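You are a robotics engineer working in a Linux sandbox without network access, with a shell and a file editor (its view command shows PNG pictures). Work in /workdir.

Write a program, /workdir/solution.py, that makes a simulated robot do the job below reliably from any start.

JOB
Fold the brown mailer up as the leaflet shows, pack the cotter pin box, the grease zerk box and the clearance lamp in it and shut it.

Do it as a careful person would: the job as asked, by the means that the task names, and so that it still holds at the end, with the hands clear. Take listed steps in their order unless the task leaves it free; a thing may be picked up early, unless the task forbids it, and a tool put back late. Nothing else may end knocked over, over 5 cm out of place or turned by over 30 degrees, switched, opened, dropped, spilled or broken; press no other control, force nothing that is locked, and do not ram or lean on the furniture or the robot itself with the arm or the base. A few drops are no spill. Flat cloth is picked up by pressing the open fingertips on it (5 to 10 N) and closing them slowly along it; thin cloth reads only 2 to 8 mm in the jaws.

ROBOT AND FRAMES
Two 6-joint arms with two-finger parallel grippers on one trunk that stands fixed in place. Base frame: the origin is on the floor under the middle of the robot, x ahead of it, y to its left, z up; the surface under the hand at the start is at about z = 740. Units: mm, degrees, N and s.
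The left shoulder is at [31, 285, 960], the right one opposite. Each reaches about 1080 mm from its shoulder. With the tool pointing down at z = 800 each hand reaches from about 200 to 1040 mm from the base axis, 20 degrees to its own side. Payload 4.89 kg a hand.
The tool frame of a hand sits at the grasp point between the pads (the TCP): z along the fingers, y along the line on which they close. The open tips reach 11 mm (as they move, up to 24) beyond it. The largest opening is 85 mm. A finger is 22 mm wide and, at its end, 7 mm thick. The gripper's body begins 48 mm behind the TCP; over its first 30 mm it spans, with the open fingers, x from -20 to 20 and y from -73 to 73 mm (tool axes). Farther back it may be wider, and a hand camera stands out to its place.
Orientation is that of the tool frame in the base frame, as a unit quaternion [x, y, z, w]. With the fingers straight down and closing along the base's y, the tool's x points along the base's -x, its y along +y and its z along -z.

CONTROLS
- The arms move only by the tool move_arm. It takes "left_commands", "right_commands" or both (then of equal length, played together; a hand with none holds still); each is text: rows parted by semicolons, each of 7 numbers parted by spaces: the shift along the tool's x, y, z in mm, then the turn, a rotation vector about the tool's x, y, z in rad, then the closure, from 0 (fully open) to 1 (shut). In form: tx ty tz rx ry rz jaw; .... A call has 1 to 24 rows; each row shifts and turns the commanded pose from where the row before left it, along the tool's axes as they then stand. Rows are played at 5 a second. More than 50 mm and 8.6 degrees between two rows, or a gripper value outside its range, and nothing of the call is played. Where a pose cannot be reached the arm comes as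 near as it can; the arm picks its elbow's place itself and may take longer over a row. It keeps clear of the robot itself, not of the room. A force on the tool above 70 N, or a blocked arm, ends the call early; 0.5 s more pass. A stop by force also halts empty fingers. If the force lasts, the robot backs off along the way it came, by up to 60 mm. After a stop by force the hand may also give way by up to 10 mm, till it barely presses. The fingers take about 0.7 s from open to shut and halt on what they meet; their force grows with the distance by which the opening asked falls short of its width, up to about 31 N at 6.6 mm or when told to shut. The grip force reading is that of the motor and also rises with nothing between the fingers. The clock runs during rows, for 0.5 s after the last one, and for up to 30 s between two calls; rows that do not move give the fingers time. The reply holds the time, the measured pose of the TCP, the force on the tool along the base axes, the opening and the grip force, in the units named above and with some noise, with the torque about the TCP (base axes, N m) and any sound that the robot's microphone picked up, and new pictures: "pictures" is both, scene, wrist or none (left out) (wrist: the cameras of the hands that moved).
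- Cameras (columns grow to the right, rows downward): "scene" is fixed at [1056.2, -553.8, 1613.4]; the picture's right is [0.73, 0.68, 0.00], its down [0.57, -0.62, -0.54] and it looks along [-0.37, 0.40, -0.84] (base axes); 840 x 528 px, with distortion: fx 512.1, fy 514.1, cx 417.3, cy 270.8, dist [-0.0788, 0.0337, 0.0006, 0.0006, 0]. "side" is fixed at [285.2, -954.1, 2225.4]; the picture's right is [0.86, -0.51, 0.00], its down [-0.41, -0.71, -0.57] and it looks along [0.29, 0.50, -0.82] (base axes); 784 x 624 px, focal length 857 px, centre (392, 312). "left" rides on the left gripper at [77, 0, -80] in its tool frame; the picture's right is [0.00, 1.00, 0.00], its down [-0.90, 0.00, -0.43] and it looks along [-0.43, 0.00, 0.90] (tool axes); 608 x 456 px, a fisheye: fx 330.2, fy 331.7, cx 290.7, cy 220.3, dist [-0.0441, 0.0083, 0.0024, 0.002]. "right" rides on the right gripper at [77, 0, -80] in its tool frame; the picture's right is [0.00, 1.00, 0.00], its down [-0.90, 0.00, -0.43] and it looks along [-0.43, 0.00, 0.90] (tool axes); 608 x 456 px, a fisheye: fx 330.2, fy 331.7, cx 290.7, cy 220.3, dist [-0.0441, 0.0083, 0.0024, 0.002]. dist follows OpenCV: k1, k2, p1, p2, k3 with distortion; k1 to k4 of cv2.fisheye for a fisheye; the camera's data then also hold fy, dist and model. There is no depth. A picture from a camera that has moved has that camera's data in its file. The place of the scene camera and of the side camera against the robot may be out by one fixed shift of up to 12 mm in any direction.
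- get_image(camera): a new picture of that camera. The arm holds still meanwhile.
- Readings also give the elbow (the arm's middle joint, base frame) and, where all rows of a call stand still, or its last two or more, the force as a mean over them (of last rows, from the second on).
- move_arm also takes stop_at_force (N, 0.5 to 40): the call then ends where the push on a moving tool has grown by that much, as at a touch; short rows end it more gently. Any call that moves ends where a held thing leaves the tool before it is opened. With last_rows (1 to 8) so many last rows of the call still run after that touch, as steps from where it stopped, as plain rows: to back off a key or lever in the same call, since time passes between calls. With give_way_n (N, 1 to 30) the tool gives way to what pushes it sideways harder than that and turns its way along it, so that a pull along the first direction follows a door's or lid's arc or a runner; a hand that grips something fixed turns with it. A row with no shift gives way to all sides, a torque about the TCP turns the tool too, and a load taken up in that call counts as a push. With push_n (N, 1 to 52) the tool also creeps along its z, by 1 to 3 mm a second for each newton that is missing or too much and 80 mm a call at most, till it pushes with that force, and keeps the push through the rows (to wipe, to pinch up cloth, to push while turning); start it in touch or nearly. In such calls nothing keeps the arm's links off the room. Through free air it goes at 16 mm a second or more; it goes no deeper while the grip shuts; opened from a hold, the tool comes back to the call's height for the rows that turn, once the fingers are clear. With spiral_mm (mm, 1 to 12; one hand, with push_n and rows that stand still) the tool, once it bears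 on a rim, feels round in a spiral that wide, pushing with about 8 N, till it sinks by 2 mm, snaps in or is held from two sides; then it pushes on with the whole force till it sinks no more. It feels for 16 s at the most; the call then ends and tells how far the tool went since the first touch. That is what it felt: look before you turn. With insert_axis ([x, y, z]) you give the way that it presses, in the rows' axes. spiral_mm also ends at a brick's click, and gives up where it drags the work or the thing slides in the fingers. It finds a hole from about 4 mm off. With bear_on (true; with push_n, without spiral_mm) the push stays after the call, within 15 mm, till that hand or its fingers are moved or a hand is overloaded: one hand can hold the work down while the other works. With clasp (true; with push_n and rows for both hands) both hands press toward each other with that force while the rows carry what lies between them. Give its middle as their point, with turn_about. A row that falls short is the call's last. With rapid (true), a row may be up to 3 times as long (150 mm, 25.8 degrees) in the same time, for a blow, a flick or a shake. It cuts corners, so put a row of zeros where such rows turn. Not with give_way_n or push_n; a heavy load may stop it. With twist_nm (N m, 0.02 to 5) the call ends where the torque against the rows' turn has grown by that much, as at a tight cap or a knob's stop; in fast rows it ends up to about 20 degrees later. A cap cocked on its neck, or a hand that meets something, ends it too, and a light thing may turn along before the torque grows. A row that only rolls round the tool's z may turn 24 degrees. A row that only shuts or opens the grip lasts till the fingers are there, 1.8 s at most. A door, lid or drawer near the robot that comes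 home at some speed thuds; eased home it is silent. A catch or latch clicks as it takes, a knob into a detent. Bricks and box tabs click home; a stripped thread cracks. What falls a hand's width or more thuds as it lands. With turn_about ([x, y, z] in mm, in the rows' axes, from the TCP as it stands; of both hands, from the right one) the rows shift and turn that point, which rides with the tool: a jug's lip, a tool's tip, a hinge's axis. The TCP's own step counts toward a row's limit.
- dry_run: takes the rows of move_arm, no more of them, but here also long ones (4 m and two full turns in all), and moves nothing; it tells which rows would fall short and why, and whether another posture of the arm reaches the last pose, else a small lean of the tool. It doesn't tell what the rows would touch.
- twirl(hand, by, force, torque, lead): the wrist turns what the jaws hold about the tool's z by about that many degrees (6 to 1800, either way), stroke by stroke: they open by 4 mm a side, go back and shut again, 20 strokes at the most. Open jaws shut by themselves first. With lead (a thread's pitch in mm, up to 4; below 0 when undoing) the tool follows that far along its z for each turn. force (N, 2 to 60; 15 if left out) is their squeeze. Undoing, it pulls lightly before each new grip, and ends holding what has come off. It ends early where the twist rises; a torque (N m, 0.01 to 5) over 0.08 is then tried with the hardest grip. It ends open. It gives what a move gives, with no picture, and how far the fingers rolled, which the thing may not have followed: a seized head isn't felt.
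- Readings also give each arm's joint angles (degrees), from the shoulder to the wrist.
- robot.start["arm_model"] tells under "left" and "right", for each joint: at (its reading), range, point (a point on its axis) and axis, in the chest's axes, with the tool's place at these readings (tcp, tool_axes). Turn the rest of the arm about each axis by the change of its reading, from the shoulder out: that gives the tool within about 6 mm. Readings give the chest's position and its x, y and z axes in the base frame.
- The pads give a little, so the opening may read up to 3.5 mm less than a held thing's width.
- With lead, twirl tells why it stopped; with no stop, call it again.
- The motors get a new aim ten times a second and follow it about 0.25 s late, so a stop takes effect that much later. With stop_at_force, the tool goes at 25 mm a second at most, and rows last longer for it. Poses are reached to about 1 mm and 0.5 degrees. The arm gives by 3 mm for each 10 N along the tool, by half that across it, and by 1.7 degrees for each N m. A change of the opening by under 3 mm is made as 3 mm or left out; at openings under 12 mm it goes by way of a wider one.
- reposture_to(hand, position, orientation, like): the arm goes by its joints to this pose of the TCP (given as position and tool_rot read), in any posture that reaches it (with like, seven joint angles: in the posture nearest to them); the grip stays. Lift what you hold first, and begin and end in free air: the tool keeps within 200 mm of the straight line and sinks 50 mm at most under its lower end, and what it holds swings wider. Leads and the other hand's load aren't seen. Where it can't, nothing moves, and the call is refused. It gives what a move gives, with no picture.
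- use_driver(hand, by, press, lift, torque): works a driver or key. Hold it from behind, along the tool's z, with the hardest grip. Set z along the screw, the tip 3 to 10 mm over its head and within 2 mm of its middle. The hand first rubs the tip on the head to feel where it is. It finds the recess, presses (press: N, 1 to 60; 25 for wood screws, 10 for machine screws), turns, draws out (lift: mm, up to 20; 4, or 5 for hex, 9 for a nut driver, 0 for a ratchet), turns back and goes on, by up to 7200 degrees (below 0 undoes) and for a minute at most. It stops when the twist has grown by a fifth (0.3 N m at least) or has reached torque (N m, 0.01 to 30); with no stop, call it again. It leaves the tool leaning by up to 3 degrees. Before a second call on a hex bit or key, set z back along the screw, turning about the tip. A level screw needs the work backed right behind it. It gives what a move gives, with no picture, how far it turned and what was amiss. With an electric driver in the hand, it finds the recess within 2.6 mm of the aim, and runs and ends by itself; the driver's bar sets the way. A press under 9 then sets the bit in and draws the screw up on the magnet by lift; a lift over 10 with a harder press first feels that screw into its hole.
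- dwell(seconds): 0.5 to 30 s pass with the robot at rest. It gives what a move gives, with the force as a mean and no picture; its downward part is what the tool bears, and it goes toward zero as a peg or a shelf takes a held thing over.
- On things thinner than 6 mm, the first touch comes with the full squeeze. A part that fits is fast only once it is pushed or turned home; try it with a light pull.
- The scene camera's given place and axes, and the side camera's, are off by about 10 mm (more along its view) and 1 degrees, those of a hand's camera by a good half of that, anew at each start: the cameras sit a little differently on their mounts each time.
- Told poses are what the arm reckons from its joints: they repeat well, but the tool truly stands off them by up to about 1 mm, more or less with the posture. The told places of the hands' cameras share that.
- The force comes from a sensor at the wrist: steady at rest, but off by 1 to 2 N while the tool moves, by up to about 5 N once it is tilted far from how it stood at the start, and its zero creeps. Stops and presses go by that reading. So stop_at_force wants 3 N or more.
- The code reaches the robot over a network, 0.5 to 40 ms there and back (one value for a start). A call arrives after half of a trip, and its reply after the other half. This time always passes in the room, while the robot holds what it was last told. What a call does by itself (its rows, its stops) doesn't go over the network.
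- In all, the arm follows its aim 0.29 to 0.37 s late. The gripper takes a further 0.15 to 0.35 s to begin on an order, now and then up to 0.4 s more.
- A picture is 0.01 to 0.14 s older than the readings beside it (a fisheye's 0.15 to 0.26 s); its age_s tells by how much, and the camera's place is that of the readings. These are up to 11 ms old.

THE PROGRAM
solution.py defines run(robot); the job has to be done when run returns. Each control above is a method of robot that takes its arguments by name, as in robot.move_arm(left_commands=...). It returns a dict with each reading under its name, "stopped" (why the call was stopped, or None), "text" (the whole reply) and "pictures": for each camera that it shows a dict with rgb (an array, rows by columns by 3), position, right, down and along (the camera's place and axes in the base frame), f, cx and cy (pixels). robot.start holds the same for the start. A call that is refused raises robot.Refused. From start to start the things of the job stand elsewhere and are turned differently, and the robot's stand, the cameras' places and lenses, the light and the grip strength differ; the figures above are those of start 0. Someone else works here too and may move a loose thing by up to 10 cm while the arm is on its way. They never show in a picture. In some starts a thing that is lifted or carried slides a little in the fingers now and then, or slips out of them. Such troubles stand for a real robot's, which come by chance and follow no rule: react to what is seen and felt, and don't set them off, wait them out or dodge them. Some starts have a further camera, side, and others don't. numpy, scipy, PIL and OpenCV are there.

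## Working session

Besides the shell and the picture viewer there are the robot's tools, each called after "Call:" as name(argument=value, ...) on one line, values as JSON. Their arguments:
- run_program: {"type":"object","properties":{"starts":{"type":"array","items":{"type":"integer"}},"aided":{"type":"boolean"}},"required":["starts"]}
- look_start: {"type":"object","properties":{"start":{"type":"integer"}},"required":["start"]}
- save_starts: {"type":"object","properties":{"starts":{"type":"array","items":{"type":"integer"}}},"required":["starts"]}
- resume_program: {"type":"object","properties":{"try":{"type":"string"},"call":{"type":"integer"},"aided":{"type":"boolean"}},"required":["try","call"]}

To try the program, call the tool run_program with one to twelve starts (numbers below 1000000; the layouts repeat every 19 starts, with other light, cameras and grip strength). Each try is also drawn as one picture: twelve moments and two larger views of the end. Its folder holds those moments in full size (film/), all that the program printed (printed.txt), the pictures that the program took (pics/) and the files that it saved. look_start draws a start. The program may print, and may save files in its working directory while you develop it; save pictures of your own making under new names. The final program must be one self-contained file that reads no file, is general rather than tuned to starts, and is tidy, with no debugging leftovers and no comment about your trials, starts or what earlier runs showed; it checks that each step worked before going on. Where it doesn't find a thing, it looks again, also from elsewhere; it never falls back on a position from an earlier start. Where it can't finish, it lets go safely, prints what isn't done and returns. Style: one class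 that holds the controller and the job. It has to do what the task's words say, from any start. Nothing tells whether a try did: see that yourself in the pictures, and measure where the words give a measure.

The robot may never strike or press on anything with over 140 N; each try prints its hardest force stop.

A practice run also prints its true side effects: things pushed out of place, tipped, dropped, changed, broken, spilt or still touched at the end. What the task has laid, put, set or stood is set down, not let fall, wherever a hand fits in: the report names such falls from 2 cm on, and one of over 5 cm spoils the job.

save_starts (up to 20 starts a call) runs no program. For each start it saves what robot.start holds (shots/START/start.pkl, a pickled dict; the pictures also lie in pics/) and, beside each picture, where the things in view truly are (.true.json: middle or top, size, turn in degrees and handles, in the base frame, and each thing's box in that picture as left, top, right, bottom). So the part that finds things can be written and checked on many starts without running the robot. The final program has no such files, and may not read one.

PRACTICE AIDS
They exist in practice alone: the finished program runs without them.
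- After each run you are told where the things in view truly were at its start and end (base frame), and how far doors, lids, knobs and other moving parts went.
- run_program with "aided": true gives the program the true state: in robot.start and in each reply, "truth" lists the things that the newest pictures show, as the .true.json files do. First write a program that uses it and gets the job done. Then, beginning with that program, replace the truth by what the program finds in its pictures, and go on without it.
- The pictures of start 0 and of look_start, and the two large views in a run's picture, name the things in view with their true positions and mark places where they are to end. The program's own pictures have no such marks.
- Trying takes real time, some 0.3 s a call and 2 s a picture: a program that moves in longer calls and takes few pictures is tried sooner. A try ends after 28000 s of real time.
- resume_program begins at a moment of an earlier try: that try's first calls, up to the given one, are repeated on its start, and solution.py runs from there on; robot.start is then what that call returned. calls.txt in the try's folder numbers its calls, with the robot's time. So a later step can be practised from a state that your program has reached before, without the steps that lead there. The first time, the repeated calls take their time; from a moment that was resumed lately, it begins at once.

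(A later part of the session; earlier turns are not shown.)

View /workdir/v/leaf.png

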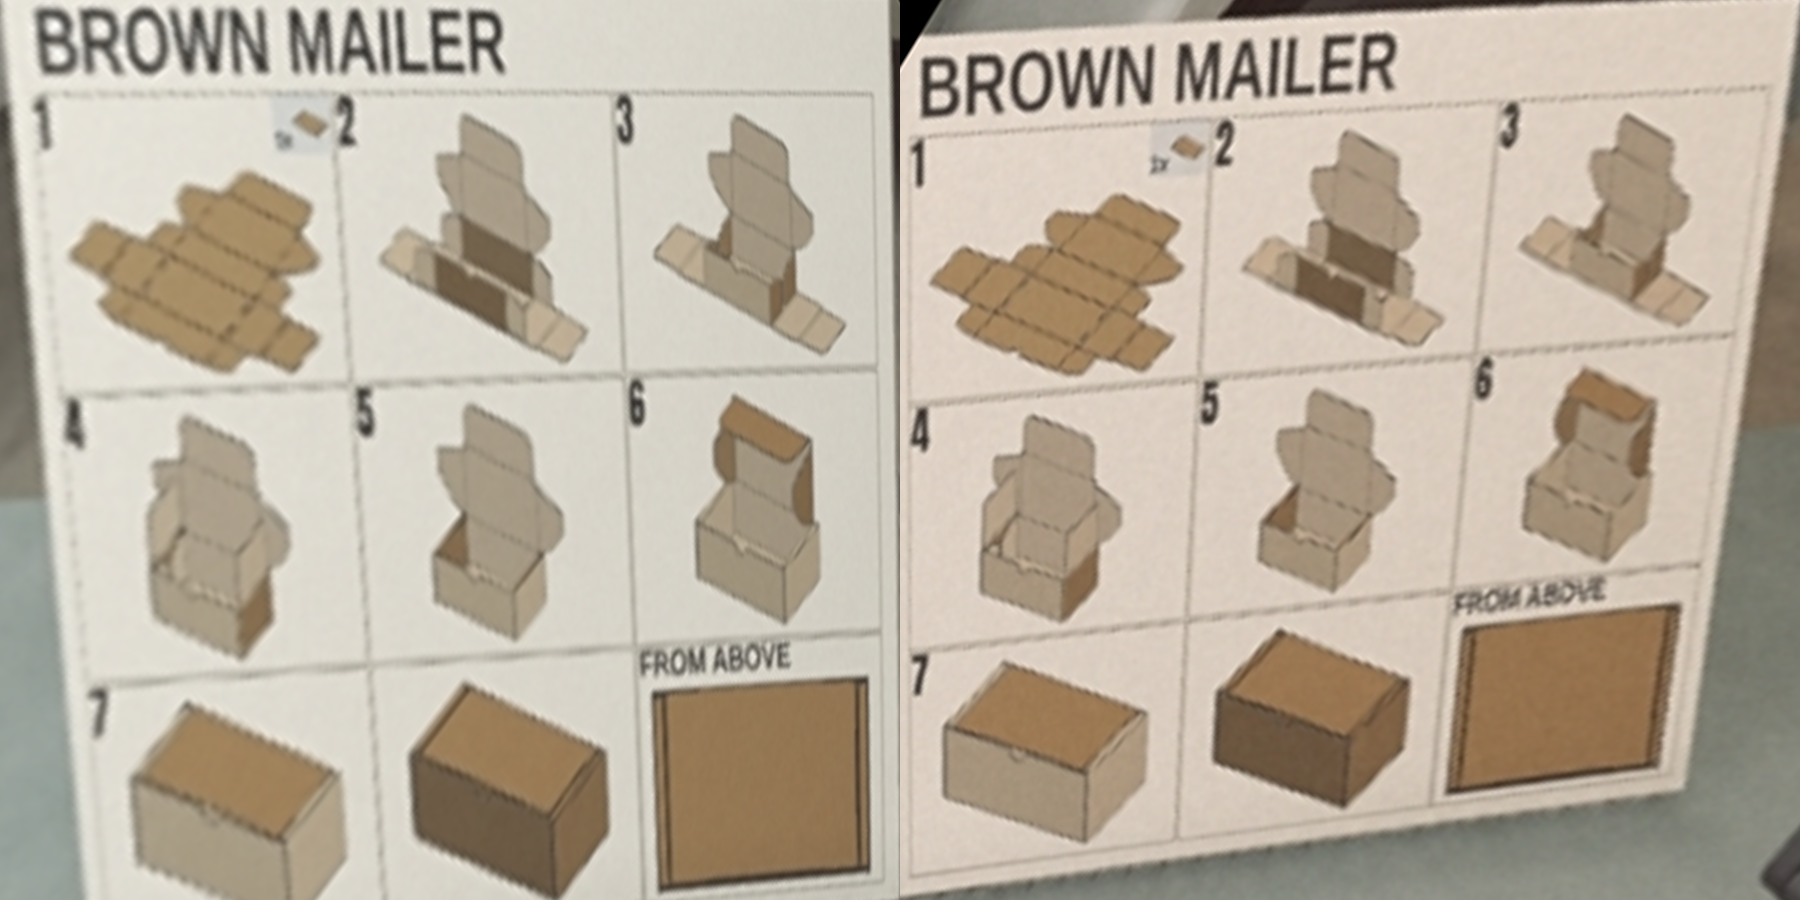

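```bash
cd /workdir; cat > geo.py <<'E'
import json,glob,numpy as np,collections
acc=collections.defaultdict(lambda: collections.defaultdict(list))
for i in range(19):
    T={}
    for f in glob.glob(f'shots/{i}/pics/*.true.json'):
        for t in json.load(open(f))['things']: T[t['name']]=t
    m=T['brown mailer']; c=np.array(m['centre']); 
    # refine yaw
    a=np.array(T['brown mailer left inner wall']['centre'])-np.array(T['brown mailer right inner wall']['centre']) if 'brown mailer left inner wall' in T and 'brown mailer right inner wall' in T else None
    y=np.radians(m['yaw']) if a is None else np.arctan2(-a[1],-a[0])
    R=np.array([[np.cos(y),-np.sin(y),0],[np.sin(y),np.cos(y),0],[0,0,1]])
    for n,t in T.items():
        if not n.startswith('brown mailer '): continue
        for k in('centre','pivot','top'):
            if k in t: acc[n][k].append(R.T@(np.array(t[k])-c))
        if 'axis' in t: acc[n]['axis'].append(R.T@np.array(t['axis']))
        if 'handles' in t: acc[n]['h'].append(R.T@(np.array(t['handles'][0])-c))
        if 'shut_open' in t: acc[n]['so'].append(t['shut_open'])
np.set_printoptions(precision=1,suppress=True)
for n in sorted(acc):
    print(n,len(list(acc[n].values())[0]),{k:str(np.mean(v,0)) for k,v in acc[n].items()})
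E
python3 geo.py
```

```text
brown mailer back wall 9 {'centre': '[-0.3 93.2  0. ]', 'pivot': '[-0.2 56.5  0. ]', 'axis': '[1. 0. 0.]', 'so': '[90.  0.]'}
brown mailer front wall 15 {'centre': '[ -0.3 -92.7   0. ]', 'pivot': '[ -0.1 -56.6   0. ]', 'axis': '[-1. -0.  0.]', 'so': '[90.  0.]'}
brown mailer inside 19 {'top': '[-0.1  4.   2. ]'}
brown mailer left back ear 10 {'centre': '[-120.2   91.8    0. ]', 'pivot': '[-94.8  93.8   0. ]', 'axis': '[0. 1. 0.]', 'h': '[-139.4   87.6    0. ]', 'so': '[90.  0.]'}
brown mailer left front ear 15 {'centre': '[-120.3  -91.6    0. ]', 'pivot': '[-95.2 -93.8   0. ]', 'axis': '[-0.  1.  0.]', 'h': '[-139.6  -87.8    0. ]', 'so': '[90.  0.]'}
brown mailer left inner wall 15 {'centre': '[-214.3    0.     0. ]', 'pivot': '[-178.3   -0.     0. ]', 'axis': '[0. 1. 0.]', 'h': '[-242.5   -0.     0. ]', 'so': '[90.  0.]'}
brown mailer left lid wing 9 {'centre': '[-114.1  183.9    0. ]', 'pivot': '[-87.1 182.9   0. ]', 'axis': '[-0.  1.  0.]', 'h': '[-142.9  194.2    0. ]', 'so': '[90.  0.]'}
brown mailer left outer wall 13 {'centre': '[-135.1   -0.1    0. ]', 'pivot': '[-98.5  -0.1   0. ]', 'axis': '[-0.  1.  0.]', 'so': '[90.  0.]'}
brown mailer left wall top 14 {'centre': '[-175.    0.    0.]', 'pivot': '[-171.5    0.1    0. ]', 'axis': '[0. 1. 0.]', 'so': '[90.  0.]'}
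brown mailer lid 7 {'centre': '[ -0.1 184.4   0. ]', 'pivot': '[ -0.2 129.5   0. ]', 'axis': '[1. 0. 0.]', 'so': '[90.  0.]'}
brown mailer right back ear 13 {'centre': '[119.8  91.6   0. ]', 'pivot': '[94.5 93.7  0. ]', 'axis': '[ 0. -1.  0.]', 'h': '[139.  88.   0.]', 'so': '[90.  0.]'}
brown mailer right front ear 19 {'centre': '[120.  -91.5   0. ]', 'pivot': '[ 94.7 -93.8   0. ]', 'axis': '[ 0. -1.  0.]', 'h': '[139.3 -87.7   0. ]', 'so': '[90.  0.]'}
brown mailer right inner wall 17 {'centre': '[213.9   0.1   0. ]', 'pivot': '[178.    0.2   0. ]', 'axis': '[ 0. -1.  0.]', 'h': '[242.2   0.2   0. ]', 'so': '[90.  0.]'}
brown mailer right lid wing 11 {'centre': '[113.7 184.2   0. ]', 'pivot': '[ 86.6 182.6   0. ]', 'axis': '[ 0. -1.  0.]', 'h': '[142.6 194.5   0. ]', 'so': '[90.  0.]'}
brown mailer right outer wall 19 {'centre': '[134.8   0.    0. ]', 'pivot': '[98.1  0.1  0. ]', 'axis': '[ 0. -1.  0.]', 'so': '[90.  0.]'}
brown mailer right wall top 17 {'centre': '[174.6   0.1   0. ]', 'pivot': '[171.1   0.1   0. ]', 'axis': '[ 0. -1.  0.]', 'so': '[90.  0.]'}
brown mailer tuck flap 3 {'centre': '[ -1.3 272.1   0. ]', 'pivot': '[ -1.1 238.9   0. ]', 'axis': '[1. 0. 0.]', 'h': '[ -1.5 297.2   0. ]', 'so': '[90.  0.]'}
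```

```bash
mkdir -p /workdir/dev; cd /workdir; cat > dev/lib.py <<'E'
import numpy as np, cv2, pickle
from scipy.spatial.transform import Rotation as Rot
np.set_printoptions(precision=1, suppress=True, linewidth=200)
A = np.array
def unit(v):
    v = A(v, float); return v / np.linalg.norm(v)
def frame(z, y):
    z = unit(z); y = A(y, float); y = unit(y - z * (y @ z))
    return np.column_stack([np.cross(y, z), y, z])
def rz(d): return Rot.from_euler('z', d, degrees=True).as_matrix()
def rax(ax, d): return Rot.from_rotvec(unit(ax) * np.radians(d)).as_matrix()
SH = {'front wall':'F','back wall':'B','left front ear':'lfe','right front ear':'rfe','left back ear':'lbe','right back ear':'rbe',
      'left outer wall':'lo','left wall top':'lt','left inner wall':'li','right outer wall':'ro','right wall top':'rt','right inner wall':'ri',
      'lid':'LID','left lid wing':'lw','right lid wing':'rw','tuck flap':'tuck'}
class Dev:
    def __init__(s, robot):
        s.robot = robot; s.r = robot.start; s.T = {}
        s.p = {}; s.R = {}; s.j = {}
        for h in ('left', 'right'):
            s.sync(h); s.j[h] = float(np.clip(1 - s.r[h + '_grip_width'] / 85, 0, 1))
        s.note(s.r)
    def sync(s, h):
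        s.p[h] = A(s.r[h + '_position'], float); s.R[h] = Rot.from_quat(s.r[h + '_tool_rot']).as_matrix()
    def note(s, r):
        s.new = {}
        for t in r.get('truth') or []:
            s.T[t['name']] = t; s.new[t['name']] = t
    def angles(s):
        out = ' '.join('%s=%.0f' % (v, s.new['brown mailer ' + k]['now']) for k, v in SH.items() if 'brown mailer ' + k in s.new)
        m = s.new.get('brown mailer')
        return out + (' | %s yaw %s tilt %s' % (m['centre'], m['yaw'], m['tilt']) if m else '')
    def look(s, tag='', cams=('scene',)):
        new = {}
        for c in cams:
            r = s.robot.get_image(camera=c); s.note(r); new.update(s.new)
        s.new = new
        print(tag, s.angles())
        return r
    def st(s, tag, h):
        r = s.r
        print(tag, h, 't=%.1f' % r['clock'], 'p', A(r[h + '_position']), 'err', A(r[h + '_position']) - s.p[h], 'F', A(r[h + '_ft_force']), 'w', r[h + '_grip_width'], r['stopped'] or '')
    def rows(s, h, poses):
        p, R = s.p[h], s.R[h]; out = []
        for q, Q, j in poses:
            t = R.T @ (q - p); w = Rot.from_matrix(R.T @ Q).as_rotvec()
            out.append('%.3f %.3f %.3f %.5f %.5f %.5f %.3f' % (*t, *w, j)); p, R = q, Q
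        return '; '.join(out)
    def line(s, h, p=None, R=None, j=None, step=40, turn=8, n=1, frm=None):
        p0, R0, j0 = frm or (s.p[h], s.R[h], s.j[h])
        p = p0 if p is None else A(p, float); R = R0 if R is None else R; j = j0 if j is None else j
        w = Rot.from_matrix(R0.T @ R).as_rotvec()
        n = max(n, int(np.ceil(np.linalg.norm(p - p0) / step)), int(np.ceil(np.degrees(np.linalg.norm(w)) / turn)))
        return [(p0 + (p - p0) * k / n, R0 @ Rot.from_rotvec(w * k / n).as_matrix(), j) for k in range(1, n + 1)]
    def chain(s, h, ways, step=40, turn=8):
        out = []; cur = (s.p[h], s.R[h], s.j[h])
        for w in ways:
            w = list(w) + [None] * (3 - len(w))
            out += s.line(h, w[0], w[1], w[2], step, turn, frm=cur); cur = out[-1]
        return out
    def play(s, paths, **kw):
        n = max(len(v) for v in paths.values())
        paths = {h: v + [v[-1]] * (n - len(v)) for h, v in paths.items()}
        for i in range(0, n, 24):
            a = {h + '_commands': s.rows(h, v[i:i + 24]) for h, v in paths.items()}
            s.r = s.robot.move_arm(**a, **kw); s.note(s.r)
            for h, v in paths.items():
                s.p[h], s.R[h], s.j[h] = v[i:i + 24][-1]
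            if 'click' in s.r['text'] or 'sound' in s.r['text'] or 'thud' in s.r['text']:
                print('   SOUND', [l for l in s.r['text'].split('\n') if 'click' in l or 'sound' in l or 'thud' in l])
            if s.r['stopped'] or 'push_n' in kw:
                for h in paths: s.sync(h)
            if s.r['stopped']: break
        return s.r
    def go(s, h, p=None, R=None, j=None, step=40, turn=8, n=1, **kw):
        return s.play({h: s.line(h, p, R, j, step, turn, n)}, **kw)
    def mailer(s):
        m = s.T['brown mailer']; c = A(m['centre'], float); c[2] = 740
        yaw = m['yaw']
        s.c = c; s.M = rz(yaw); return c, s.M
    def W(s, u, v, w): return s.c + s.M @ A([u, v, w], float)
    def L(s, p): return s.M.T @ (A(p) - s.c)
E
cat > mk.sh <<'E'
#!/bin/bash
cd /workdir; cat dev/lib.py - > solution.py
E
chmod +x mk.sh; ./mk.sh <<'E'
import os, sys
def run(robot):
    d = Dev(robot); print(robot.start.keys()); print(os.getcwd())
    print(d.angles())
    d.mailer()
    # left: closed, pointing down, to the floor's middle
    R = frame([0,0,-1],[0,1,0])
    d.go('right', [640,-420,900], R)
    d.go('left', d.W(0,0,150), R, 1.0); d.st('above','left')
    d.go('left', d.W(0,0,35)); d.st('near','left')
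    d.go('left', d.W(0,0,15), step=2, stop_at_force=4); d.st('touch','left'); print(d.r['text'])
    d.go('left', n=3); d.st('zero','left')
    d.go('left', d.p['left']-[0,0,3], n=3); d.st('press','left')
    d.go('left', n=3); d.st('zero','left')
    d.go('left', n=3); d.st('zero','left')
    d.go('left', d.p['left']-[0,0,2], n=3); d.st('press','left')
    d.go('right', [640,-400,900], R); d.st('other moved','left')
    d.go('left', d.p['left']+[0,0,100]); d.st('up','left')
    # look at the left gripper with the right camera
    d.go('left', [650,0,900], R, 1.0)
    Rr = frame([0.0,1,0],[-1,0,0])
    print(robot.dry_run(right_commands=d.rows('right', [(A([650,-200,900.]), Rr, 0.)]))['text'])
    d.go('right', [650,-200,900], Rr, 0); d.st('cam','right'); print(d.r['right_joint angles'])
    d.look('closed', ('right','scene'))
    d.go('left', R=frame([0,0,-1],[1,0,0])); d.look('closed', ('right',))
    d.go('left', j=0.6, n=5); d.look('half', ('right',)); d.st('half','left')
    d.go('left', j=0, n=5); d.look('open', ('right','scene'))
E
```

```text
(no output)
```

Call:
run_program(starts=[12], aided=true)

```text
start 12: the program ran to its end; ended at 30 s after 23 calls; force stops 0; side effects: none; picture: runs/002_start12/film.png
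truly, at the start (base frame, mm): brown mailer middle [646.0, -113.0, 741.0], turned -104.0 degrees; cotter pin box middle [819.0, 194.0, 748.0], turned 29.0 degrees; brown mailer inside top [650.0, -114.0, 743.0], turned -104.0 degrees; grease zerk box middle [777.0, 350.0, 748.0], turned -176.0 degrees; clearance lamp middle [792.0, -350.0, 748.0], turned -95.0 degrees; brown mailer right inner wall middle [596.0, -321.0, 741.0], turned to 0.0 degrees (shut 90.0, open 0.0); brown mailer right wall top middle [605.0, -283.0, 741.0], turned to 0.0 degrees (shut 90.0, open 0.0); brown mailer right front ear middle [529.0, -208.0, 741.0], turned to -0.0 degrees (shut 90.0, open 0.0); brown mailer right outer wall middle [614.0, -244.0, 741.0], turned to -0.0 degrees (shut 90.0, open 0.0); brown mailer right back ear middle [707.0, -251.0, 741.0], turned to 0.0 degrees (shut 90.0, open 0.0); brown mailer front wall middle [556.0, -91.0, 741.0], turned to -0.0 degrees (shut 90.0, open 0.0); brown mailer back wall middle [737.0, -135.0, 741.0], turned to -0.0 degrees (shut 90.0, open 0.0); brown mailer right lid wing middle [798.0, -267.0, 741.0], turned to 0.0 degrees (shut 90.0, open 0.0); brown mailer left inner wall middle [697.0, 95.0, 741.0], turned to 0.0 degrees (shut 90.0, open 0.0); brown mailer lid middle [825.0, -157.0, 741.0], turned to -0.0 degrees (shut 90.0, open 0.0); brown mailer left front ear middle [585.0, 25.0, 741.0], turned to -0.0 degrees (shut 90.0, open 0.0)
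truly, at the end (base frame, mm): brown mailer middle [646.0, -113.0, 741.0], turned -104.0 degrees; cotter pin box middle [819.0, 194.0, 748.0], turned 29.0 degrees; brown mailer inside top [650.0, -114.0, 743.0], turned -104.0 degrees; grease zerk box middle [777.0, 350.0, 748.0], turned -176.0 degrees; clearance lamp middle [792.0, -350.0, 748.0], turned -95.0 degrees; brown mailer left outer wall middle [678.0, 18.0, 741.0], turned to -0.0 degrees (shut 90.0, open 0.0); brown mailer right outer wall middle [614.0, -244.0, 741.0], turned to -0.0 degrees (shut 90.0, open 0.0); brown mailer left wall top middle [687.0, 57.0, 741.0], turned to -0.0 degrees (shut 90.0, open 0.0); brown mailer left front ear middle [585.0, 25.0, 742.0], turned to -0.0 degrees (shut 90.0, open 0.0); brown mailer right back ear middle [707.0, -251.0, 742.0], turned to 0.0 degrees (shut 90.0, open 0.0); brown mailer right wall top middle [605.0, -283.0, 741.0], turned to -0.0 degrees (shut 90.0, open 0.0); brown mailer left inner wall middle [697.0, 95.0, 741.0], turned to -0.0 degrees (shut 90.0, open 0.0); brown mailer back wall middle [737.0, -135.0, 741.0], turned to -0.0 degrees (shut 90.0, open 0.0); brown mailer left back ear middle [763.0, -18.0, 742.0], turned to 0.0 degrees (shut 90.0, open 0.0); brown mailer right front ear middle [529.0, -208.0, 742.0], turned to 0.0 degrees (shut 90.0, open 0.0); brown mailer front wall middle [556.0, -91.0, 742.0], turned to 0.0 degrees (shut 90.0, open 0.0)
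truly, parts that move: brown mailer right inner wall turns from 90 (shut) to 0 (open) degrees: 0 at the start, 0 to 0 on the way, -0 at the end; brown mailer right wall top turns from 90 (shut) to 0 (open) degrees: 0 at the start, 0 to 0 on the way, -0 at the end; brown mailer right front ear turns from 90 (shut) to 0 (open) degrees: -0 at the start, -0 to -0 on the way, 0 at the end; brown mailer right outer wall turns from 90 (shut) to 0 (open) degrees: -0 at the start, -0 to -0 on the way, -0 at the end; brown mailer right back ear turns from 90 (shut) to 0 (open) degrees: 0 at the start, 0 to 0 on the way, 0 at the end; brown mailer front wall turns from 90 (shut) to 0 (open) degrees: -0 at the start, -0 to -0 on the way, 0 at the end; brown mailer back wall turns from 90 (shut) to 0 (open) degrees: -0 at the start, -0 to -0 on the way, -0 at the end; brown mailer right lid wing turns from 90 (shut) to 0 (open) degrees: 0 at the start, 0 to 0 on the way, 0 at the end
 err [-0.2 -0.5  0.6] F [0.1 0.5 0. ] w 0.0 
touch left t=7.9 p [ 645.7 -113.4  766.8] err [0. 0. 0.] F [0.6 0.3 1. ] w 0.0 stopped in row 7 (left hand): the force on the tool changed by as much as was asked; the commanded pose now lies on the row's line, as far along as the tool got
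clock: 7.9
left_position: [645.7, -113.4, 766.8]
left_tool_rot: [-0.001, 1.0, -0.001, 0.0]
left_ft_force: [0.6, 0.3, 1.0]
left_torque: [-0.04, 0.04, -0.01]
left_grip_width: 0.0
left_finger_force: 26.2
left_joint angles: [32.6, 54.0, 0.0, 66.8, 120.9, 89.9, 32.7]
left_elbow: [345.8, 228.9, 1209.9]
right_position: [639.6, -420.4, 900.3]
right_tool_rot: [0.0, 1.0, 0.0, 0.0]
right_ft_force: [0.1, 0.0, -0.1]
right_torque: [-0.01, 0.0, 0.01]
right_grip_width: 85.1
right_finger_force: 0.0
right_joint angles: [-13.4, 19.1, 0.0, 104.9, 124.0, 90.0, -13.4]
right_elbow: [196.9, -445.1, 1362.0]
left joints allow a turn about the tool's z of: [200.0, -140.0]
chest position: [0.1, -0.1, 959.9]
chest axes: [[1.0, 0.0, 0.0], [0.0, 1.0, 0.0], [0.0, 0.0, 1.0]]
stopped in row 7 (left hand): the force on the tool changed by as much as was asked; the commanded pose now lies on the row's line, as far along as the tool got
zero left t=9.2 p [ 645.7 -113.4  766.8] err [0. 0. 0.] F [0.4 0.3 0.7] w 0.0 
press left t=10.5 p [ 645.7 -113.4  766.7] err [0.  0.  2.9] F [-1.   1.4  6.6] w 0.0 
zero left t=11.7 p [ 645.7 -113.4  766.7] err [0.  0.  2.9] F [-0.8  1.4  6.7] w 0.0 
zero left t=13.0 p [ 645.7 -113.4  766.7] err [0.  0.  2.9] F [-0.9  1.4  6.2] w 0.0 
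press left t=14.3 p [ 645.7 -113.4  766.6] err [0.  0.  4.8] F [-2.   2.5 10.5] w 0.0 
other moved left t=15.2 p [ 645.7 -113.4  766.6] err [0.  0.  4.8] F [-2.1  2.3 10.3] w 0.0 
up left t=16.5 p [ 646.2 -113.5  861.8] err [ 0.5 -0.1  0. ] F [-0.3 -0.1 -1. ] w 0.0 
every row is in reach
cam right t=21.6 p [ 649.8 -200.3  900. ] err [-0.2 -0.3  0. ] F [ 2.7 -0.6 -1.5] w 85.1 
[-15.3, 41.7, 0.0, 92.3, 48.9, 15.0, -174.9]
closed F=0 B=-0 lfe=-0 rfe=0 lbe=0 rbe=0 lo=-0 lt=-0 li=-0 ro=-0 rt=-0 | [646.0, -113.0, 741.0] yaw -104.0 tilt 0
closed F=0 B=-0 lfe=-0 rfe=0 lbe=0 rbe=0 lo=-0 lt=-0 li=-0 ro=-0 rt=-0 | [646.0, -113.0, 741.0] yaw -104.0 tilt 0
half F=0 B=-0 lfe=-0 rfe=0 lbe=0 rbe=0 lo=-0 lt=-0 li=-0 ro=-0 rt=-0 | [646.0, -113.0, 741.0] yaw -104.0 tilt 0
half left t=27.1 p [650.3  -0.1 899.8] err [ 0.3 -0.1 -0.2] F [-0.2 -0.3  0.1] w 34.0 
open F=0 B=-0 lfe=-0 rfe=0 lbe=0 rbe=0 lo=-0 lt=-0 li=-0 ro=-0 rt=-0 | [646.0, -113.0, 741.0] yaw -104.0 tilt 0
```

```bash
cd /workdir; ls runs/002_start12 runs/002_start12/pics; head -8 runs/002_start12/printed.txt | cut -c1-600; cat runs/002_start12/calls.txt | head -5 | cut -c1-200; python3 -c "
import cv2,glob,numpy as np
f=sorted(glob.glob('runs/002_start12/pics/*right.png'))[-4:]; print(f)
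ims=[cv2.imread(x) for x in f]
cv2.imwrite('v/a.png',np.vstack([np.hstack(ims[:2]),np.hstack(ims[2:])]))"
```

```text
runs/002_start12:
calls.txt
film
film.png
pics
printed.txt
solution.py

runs/002_start12/pics:
000_left.json
000_left.png
000_right.json
000_right.png
000_scene.json
000_scene.png
000_side.json
000_side.png
018_right.json
018_right.png
019_scene.json
019_scene.png
021_right.json
021_right.png
024_right.json
024_right.png
026_right.json
026_right.png
027_scene.json
027_scene.png
dict_keys(['stopped', 'text', 'clock', 'left_position', 'left_tool_rot', 'left_ft_force', 'left_torque', 'left_grip_width', 'left_finger_force', 'left_joint angles', 'left_elbow', 'right_position', 'right_tool_rot', 'right_ft_force', 'right_torque', 'right_grip_width', 'right_finger_force', 'right_joint angles', 'right_elbow', 'chest position', 'chest axes', 'truth', 'pictures', 'arm_model'])
/workdir/runs/002_start12
F=-0 B=-0 lfe=-0 rfe=-0 rbe=0 li=0 ro=-0 rt=0 ri=0 LID=-0 rw=0 | [646.0, -113.0, 741.0] yaw -104.0 tilt 0
above left t=4.6 p [ 645.3 -113.9  891. ] err [-0.7 -0.9  1. ] F [0.1 0.7 0. ] w 0.0 
near left t=5.9 p [ 645.8 -113.5  775.6] err [-0.2 -0.5  0.6] F [0.1 0.5 0. ] w 0.0 
touch left t=7.9 p [ 645.7 -113.4  766.8] err [0. 0. 0.] F [0.6 0.3 1. ] w 0.0 stopped in row 7 (left hand): the force on the tool changed by as much as was asked; the commanded pose now lies on the row's line, as far along as the tool got
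clock: 7.9
left_position: [645.7, -113.4, 766.8]
1 1.7 s move_arm
2 4.6 s move_arm
3 5.9 s move_arm
4 7.9 s move_arm
5 9.2 s move_arm
['runs/002_start12/pics/018_right.png', 'runs/002_start12/pics/021_right.png', 'runs/002_start12/pics/024_right.png', 'runs/002_start12/pics/026_right.png']
```

View /workdir/v/a.png

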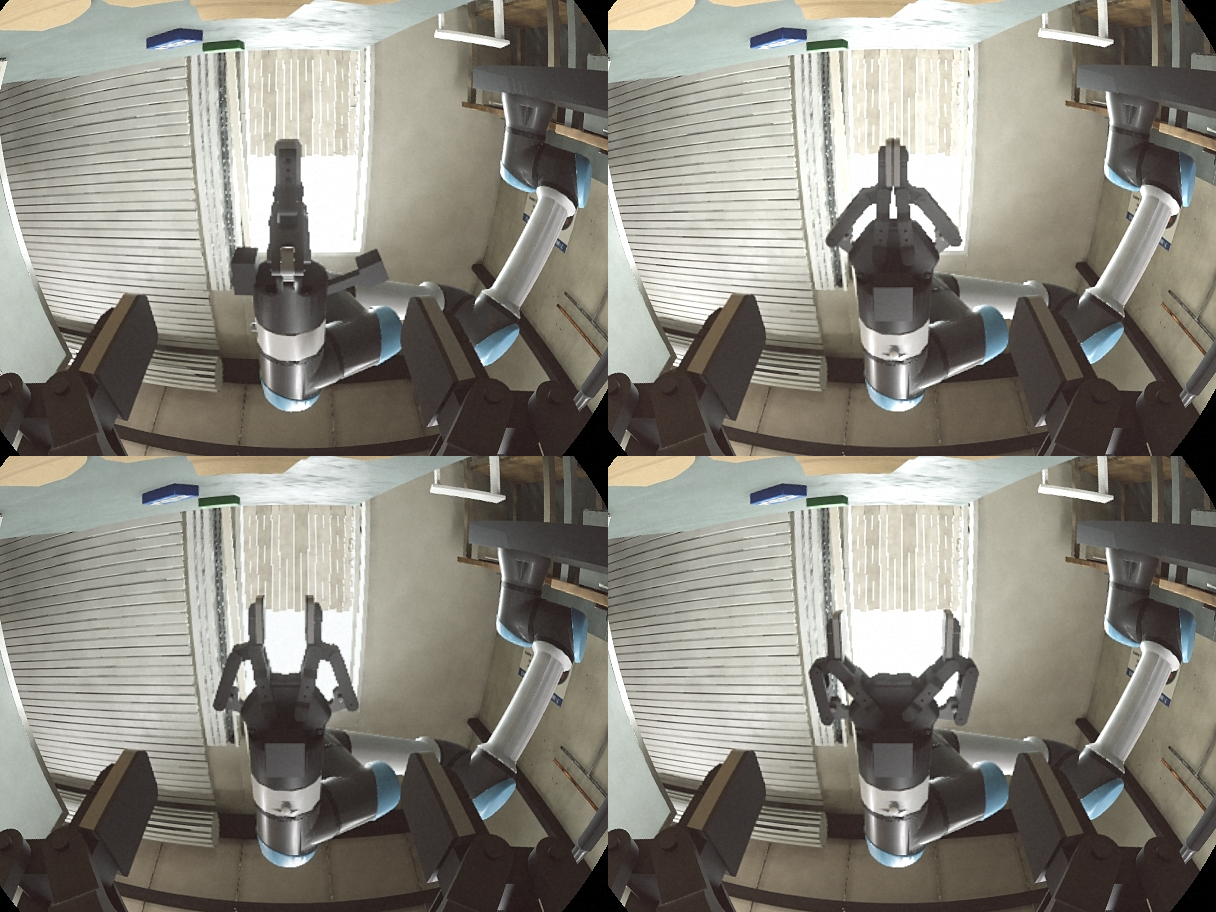

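```bash
cd /workdir; cat > dev/cam.py <<'E'
import numpy as np, cv2, json
def project(c, P):
    P = np.asarray(P, float) - np.asarray(c['position'])
    x, y, z = P @ np.asarray(c['right']), P @ np.asarray(c['down']), P @ np.asarray(c['along'])
    fy = c.get('fy', c['f']); k = c.get('dist')
    if c.get('model') == 'fisheye':
        r = np.hypot(x, y) + 1e-9; t = np.arctan2(r, z); t2 = t * t
        d = t * (1 + t2 * (k[0] + t2 * (k[1] + t2 * (k[2] + t2 * k[3])))) / r
        a, b = x * d, y * d
    else:
        z = np.maximum(z, 1e-3); a, b = x / z, y / z
        if k is not None:
            r2 = a * a + b * b; g = 1 + r2 * (k[0] + r2 * (k[1] + r2 * k[4]))
            a, b = a * g + 2 * k[2] * a * b + k[3] * (r2 + 2 * a * a), b * g + k[2] * (r2 + 2 * b * b) + 2 * k[3] * a * b
    return np.stack([c['f'] * a + c['cx'], fy * b + c['cy']], -1)
def load(f):
    c = json.load(open(f.replace('.png', '.json'))); c['bgr'] = cv2.imread(f); return c
def rect(c, o, ex, ey, xr, yr, s):
    xs = np.arange(xr[0], xr[1], 1 / s); ys = np.arange(yr[1], yr[0], -1 / s)
    X, Y = np.meshgrid(xs, ys)
    P = np.asarray(o, float) + X[..., None] * np.asarray(ex, float) + Y[..., None] * np.asarray(ey, float)
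    uv = project(c, P).astype(np.float32)
    return cv2.remap(c['bgr'], uv[..., 0], uv[..., 1], cv2.INTER_CUBIC)
def grid(im, xr, yr, s, d=20):
    o = im.copy()
    for x in range(int(np.ceil(xr[0] / d)) * d, xr[1], d):
        u = int((x - xr[0]) * s); cv2.line(o, (u, 0), (u, im.shape[0]), (0, 0, 255), 1)
    for y in range(int(np.ceil(yr[0] / d)) * d, yr[1], d):
        v = int((yr[1] - y) * s); cv2.line(o, (0, v), (im.shape[1], v), (0, 0, 255), 1)
    o = cv2.addWeighted(o, .3, im, .7, 0)
    for x in range(int(np.ceil(xr[0] / d)) * d, xr[1], d):
        cv2.putText(o, str(x), (int((x - xr[0]) * s) - 10, 12), 0, .35, (255, 0, 0), 1)
    for y in range(int(np.ceil(yr[0] / d)) * d, yr[1], d):
        cv2.putText(o, str(y), (0, int((yr[1] - y) * s) + 4), 0, .35, (255, 0, 0), 1)
    return o
E
python3 -c "
import sys; sys.path.insert(0,'dev')
from cam import *
ims=[]
for n,xr in (('018',(-120,80)),('021',(-85,85)),('026',(-85,85))):
    c=load(f'runs/002_start12/pics/{n}_right.png'); yr=(-40,200)
    im=rect(c,[650,0,900],[1,0,0],[0,0,1],xr,yr,3); im=(255*(im/255.)**.6).astype('uint8'); ims.append(grid(im,xr,yr,3))
cv2.imwrite('v/a.png',np.hstack(ims))"
```

```text
(no output)
```

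View /workdir/v/a.png

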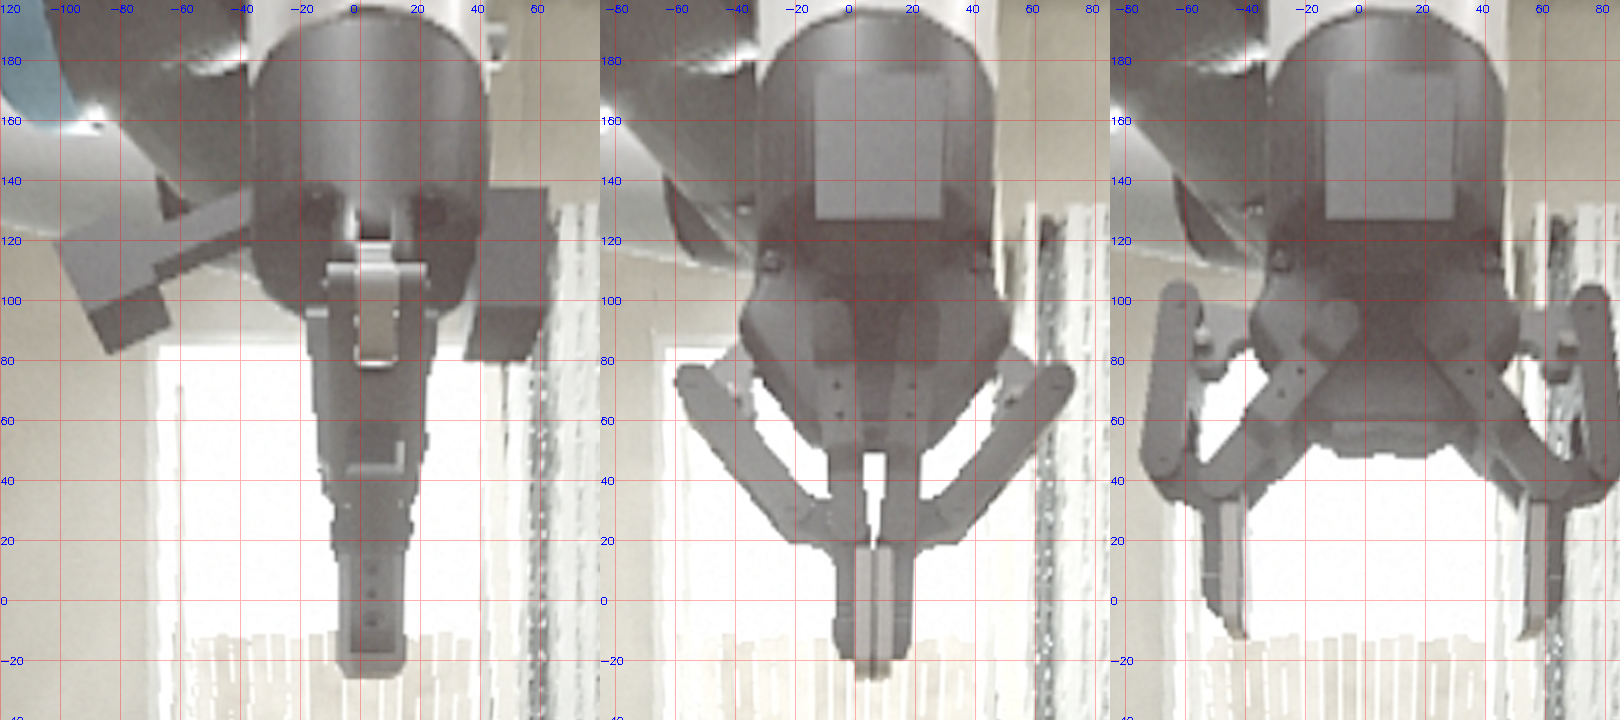

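```bash
cd /workdir; cat >> dev/lib.py <<'E'
    def tool(s, z, x):
        """rotation from tool z and x given in the mailer frame"""
        z = unit(s.M @ A(z, float)); x = s.M @ A(x, float); x = unit(x - z * (x @ z))
        return np.column_stack([x, np.cross(z, x), z])
    def tcp(s, uvw, R, off=(0, 0, 24)):
        return s.W(*uvw) - R @ A(off, float)
    def F(s, h): return s.M.T @ A(s.r[h + '_ft_force'])
    def tip(s, h, off=(0, 0, 24)):
        return s.L(A(s.r[h + '_position']) + Rot.from_quat(s.r[h + '_tool_rot']).as_matrix() @ A(off, float))
def sin(d): return np.sin(np.radians(d))
def cos(d): return np.cos(np.radians(d))
E
./mk.sh <<'E'
def run(robot):
    d = Dev(robot); d.mailer()
    RL = d.tool([sin(25),0,-cos(25)],[0,-1,0])
    RR = d.tool([0,0,-1],[0,-1,0]); o=(-11,0,24)
    d.play({'left': d.line('left', d.tcp((-70,10,60),RL), RL, 1.), 'right': d.line('right', d.tcp((45,-140,60),RR,o), RR, 1.)})
    d.go('left', d.tcp((-70,10,15),RL)); d.go('left', d.tcp((-70,10,-5),RL), step=2, stop_at_force=4)
    d.go('left', d.p['left']-[0,0,9], n=3); d.st('hold','left')
    d.go('right', d.tcp((45,-134,10),RR,o)); d.go('right', d.tcp((45,-134,-8),RR,o), step=2, stop_at_force=3); d.st('table','right'); print(d.tip('right',o))
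    z0 = d.tip('right',o)[2]
    if z0 < -3: z0 = 0
    d.go('right', d.tcp((45,-134,z0+0.5),RR,o), n=2)
    d.go('right', d.tcp((45,-120,z0+0.5),RR,o), step=1, stop_at_force=3); d.go('right', n=2)
    v0 = d.tip('right',o)[1]; print('edge', d.tip('right',o), d.F('right'), d.F('left'))
    L = -56.5 - v0
    def arc(a, r): return d.tcp((45,-56.5-r*cos(a),max(z0+0.5, r*sin(a)-1)),RR,o)
    d.go('right', arc(0,L-1.5), n=3); print(d.tip('right',o), d.F('right'), d.F('left'))
    a0=0
    for a in (4,8,15,30,45):
        d.play({'right': [(arc(x,L-1.5),RR,1.) for x in np.linspace(a0,a,5)[1:]]}); a0=a
        d.look('%d %s %s %s'%(a,d.tip('right',o), d.F('right'), d.F('left')))
E
```

```text
(no output)
```

Call:
run_program(starts=[12], aided=true)

```text
start 12: the program ran to its end; ended at 25 s after 20 calls; force stops 0; side effects: order box is still touched; picture: runs/003_start12/film.png
truly, at the start (base frame, mm): brown mailer middle [646.0, -113.0, 741.0], turned -104.0 degrees; cotter pin box middle [819.0, 194.0, 748.0], turned 29.0 degrees; brown mailer inside top [650.0, -114.0, 743.0], turned -104.0 degrees; grease zerk box middle [777.0, 350.0, 748.0], turned -176.0 degrees; clearance lamp middle [792.0, -350.0, 748.0], turned -95.0 degrees; brown mailer right inner wall middle [596.0, -321.0, 741.0], turned to 0.0 degrees (shut 90.0, open 0.0); brown mailer right wall top middle [605.0, -283.0, 741.0], turned to 0.0 degrees (shut 90.0, open 0.0); brown mailer right front ear middle [529.0, -208.0, 741.0], turned to -0.0 degrees (shut 90.0, open 0.0); brown mailer right outer wall middle [614.0, -244.0, 741.0], turned to -0.0 degrees (shut 90.0, open 0.0); brown mailer right back ear middle [707.0, -251.0, 741.0], turned to 0.0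 degrees (shut 90.0, open 0.0); brown mailer front wall middle [556.0, -91.0, 741.0], turned to -0.0 degrees (shut 90.0, open 0.0); brown mailer back wall middle [737.0, -135.0, 741.0], turned to -0.0 degrees (shut 90.0, open 0.0); brown mailer right lid wing middle [798.0, -267.0, 741.0], turned to 0.0 degrees (shut 90.0, open 0.0); brown mailer left inner wall middle [697.0, 95.0, 741.0], turned to 0.0 degrees (shut 90.0, open 0.0); brown mailer lid middle [825.0, -157.0, 741.0], turned to -0.0 degrees (shut 90.0, open 0.0); brown mailer left front ear middle [585.0, 25.0, 741.0], turned to -0.0 degrees (shut 90.0, open 0.0)
truly, at the end (base frame, mm): brown mailer middle [650.0, -113.0, 741.0], turned -102.0 degrees; cotter pin box middle [819.0, 194.0, 748.0], turned 29.0 degrees; brown mailer inside top [654.0, -114.0, 743.0], turned -102.0 degrees; grease zerk box middle [777.0, 350.0, 748.0], turned -176.0 degrees; clearance lamp middle [792.0, -350.0, 748.0], turned -95.0 degrees; brown mailer left outer wall middle [679.0, 19.0, 741.0], turned to -0.0 degrees (shut 90.0, open 0.0); brown mailer front wall middle [559.0, -93.0, 742.0], turned to 0.0 degrees (shut 90.0, open 0.0); brown mailer left back ear middle [765.0, -16.0, 742.0], turned to 0.0 degrees (shut 90.0, open 0.0); brown mailer left wall top middle [687.0, 58.0, 741.0], turned to 0.0 degrees (shut 90.0, open 0.0); brown mailer right front ear middle [535.0, -211.0, 742.0], turned to 0.0 degrees (shut 90.0, open 0.0); brown mailer left front ear middle [586.0, 24.0, 742.0], turned to 0.0 degrees (shut 90.0, open 0.0); brown mailer back wall middle [741.0, -133.0, 741.0], turned to -0.0 degrees (shut 90.0, open 0.0); brown mailer left inner wall middle [696.0, 96.0, 741.0], turned to -0.0 degrees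 (shut 90.0, open 0.0); brown mailer right outer wall middle [621.0, -245.0, 741.0], turned to -0.0 degrees (shut 90.0, open 0.0); brown mailer left lid wing middle [854.0, -41.0, 742.0], turned to 0.0 degrees (shut 90.0, open 0.0); brown mailer right wall top middle [612.0, -284.0, 741.0], turned to 0.0 degrees (shut 90.0, open 0.0)
truly, parts that move: brown mailer right inner wall turns from 90 (shut) to 0 (open) degrees: 0 at the start, 0 to 0 on the way, 0 at the end; brown mailer right wall top turns from 90 (shut) to 0 (open) degrees: 0 at the start, 0 to 0 on the way, 0 at the end; brown mailer right front ear turns from 90 (shut) to 0 (open) degrees: -0 at the start, -0 to -0 on the way, 0 at the end; brown mailer right outer wall turns from 90 (shut) to 0 (open) degrees: -0 at the start, -0 to -0 on the way, -0 at the end; brown mailer right back ear turns from 90 (shut) to 0 (open) degrees: 0 at the start, 0 to 0 on the way, 0 at the end; brown mailer front wall turns from 90 (shut) to 0 (open) degrees: -0 at the start, -0 to -0 on the way, 0 at the end; brown mailer back wall turns from 90 (shut) to 0 (open) degrees: -0 at the start, -0 to -0 on the way, -0 at the end; brown mailer right lid wing turns from 90 (shut) to 0 (open) degrees: 0 at the start, 0 to 0 on the way, 0 at the end
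hold left t=7.6 p [675.7 -37.9 765. ] err [-0.1  0.4  7.9] F [-3.7  2.  16.1] w 0.0 
table right t=10.7 p [ 493.5 -121.7  763.9] err [0. 0. 0.] F [0.3 0.1 0.4] w 0.0 stopped in row 8 (right hand): the force on the tool changed by as much as was asked; the commanded pose now lies on the row's line, as far along as the tool got
[  45.3 -134.9   -0.1]
edge [  45.2 -125.4    0.4] [-0.2 -0.3 -0.1] [ 0.2  0.5 -0.4]
[  44.3 -124.6    0.4] [ 0.3 -0.2  0. ] [ 0.   0.2 -0.6]
4 [  43.9 -124.3    3.2] [ 0.   0.  -0.4] [-0.2  0.1 -0.1] F=0 B=-0 lfe=0 rfe=0 lbe=0 lo=0 lt=-0 li=-0 ro=-0 LID=0 lw=0 | [650.0, -113.0, 741.0] yaw -102.0 tilt 0
8 [  44.3 -124.     8.1] [ 0.2  0.  -0.8] [ 0.1 -0.1 -0.1] F=0 B=-0 lfe=0 rfe=0 lbe=0 lo=0 lt=-0 li=-0 ro=-0 LID=0 lw=0 | [650.0, -113.0, 742.0] yaw -102.0 tilt 0
15 [  44.3 -121.9   16.2] [-0.3 -0.2 -0.9] [-0.   0.2 -0.6] F=0 B=-0 lfe=0 rfe=0 lbe=0 lo=0 lt=-0 li=-0 ro=-0 LID=0 lw=0 | [650.0, -113.0, 742.0] yaw -102.0 tilt 0
30 [  44.4 -115.4   32.7] [-0.2 -0.3 -0.8] [-0.3  0.7 -0.7] F=0 B=-0 lfe=0 rfe=0 lbe=0 lo=0 lt=0 li=-0 ro=-0 LID=0 lw=0 | [650.0, -113.0, 742.0] yaw -102.0 tilt 0
45 [  44.2 -104.7   46.6] [ 0.1 -0.5 -1. ] [ 0.   0.2 -0.5] F=0 B=-0 lfe=0 rfe=0 lbe=0 lo=-0 lt=0 li=-0 ro=-0 rt=0 lw=0 | [650.0, -113.0, 741.0] yaw -102.0 tilt 0
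```

```bash
cd /workdir; ./mk.sh <<'E'
def run(robot):
    d = Dev(robot); d.mailer()
    RL = d.tool([sin(25),0,-cos(25)],[0,-1,0])
    RR = d.tool([0,0,-1],[0,-1,0]); o=(-11,0,24)
    d.play({'left': d.line('left', d.tcp((-70,10,60),RL), RL, 1.), 'right': d.line('right', d.tcp((45,-140,60),RR,o), RR, 1.)})
    d.go('left', d.tcp((-70,10,15),RL)); d.go('left', d.tcp((-70,10,-5),RL), step=2, stop_at_force=4); d.st('touch','left')
    d.go('left', n=6, push_n=25, bear_on=True, insert_axis=list(RL.T@A([0,0,-1.]))); d.st('hold','left'); print(d.r['text'].split('chest axes')[1])
    d.go('right', d.tcp((45,-134,10),RR,o)); d.go('right', d.tcp((45,-134,-8),RR,o), step=2, stop_at_force=3); d.st('table','right'); print(d.tip('right',o), d.F('left'))
    z0 = d.tip('right',o)[2]
    d.go('right', d.tcp((45,-134,z0+0.5),RR,o), n=2)
    d.go('right', d.tcp((45,-120,z0+0.5),RR,o), step=1, stop_at_force=3); d.go('right', n=2)
    v0 = d.tip('right',o)[1]; print('edge', d.tip('right',o), d.F('right'), d.F('left'))
    L = -56.5 - v0
    def arc(a, r): return d.tcp((45,-56.5-r*cos(a),max(z0+0.5, r*sin(a)-1)),RR,o)
    d.go('right', arc(0,L-1.5), n=3); print(d.tip('right',o), d.F('right'), d.F('left'))
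    a0=0
    for a in (4,8,15,30,45):
        d.play({'right': [(arc(x,L-1.5),RR,1.) for x in np.linspace(a0,a,5)[1:]]}); a0=a
        d.look('%d %s %s %s'%(a,d.tip('right',o), d.F('right'), d.F('left')))
E
```

```text
(no output)
```

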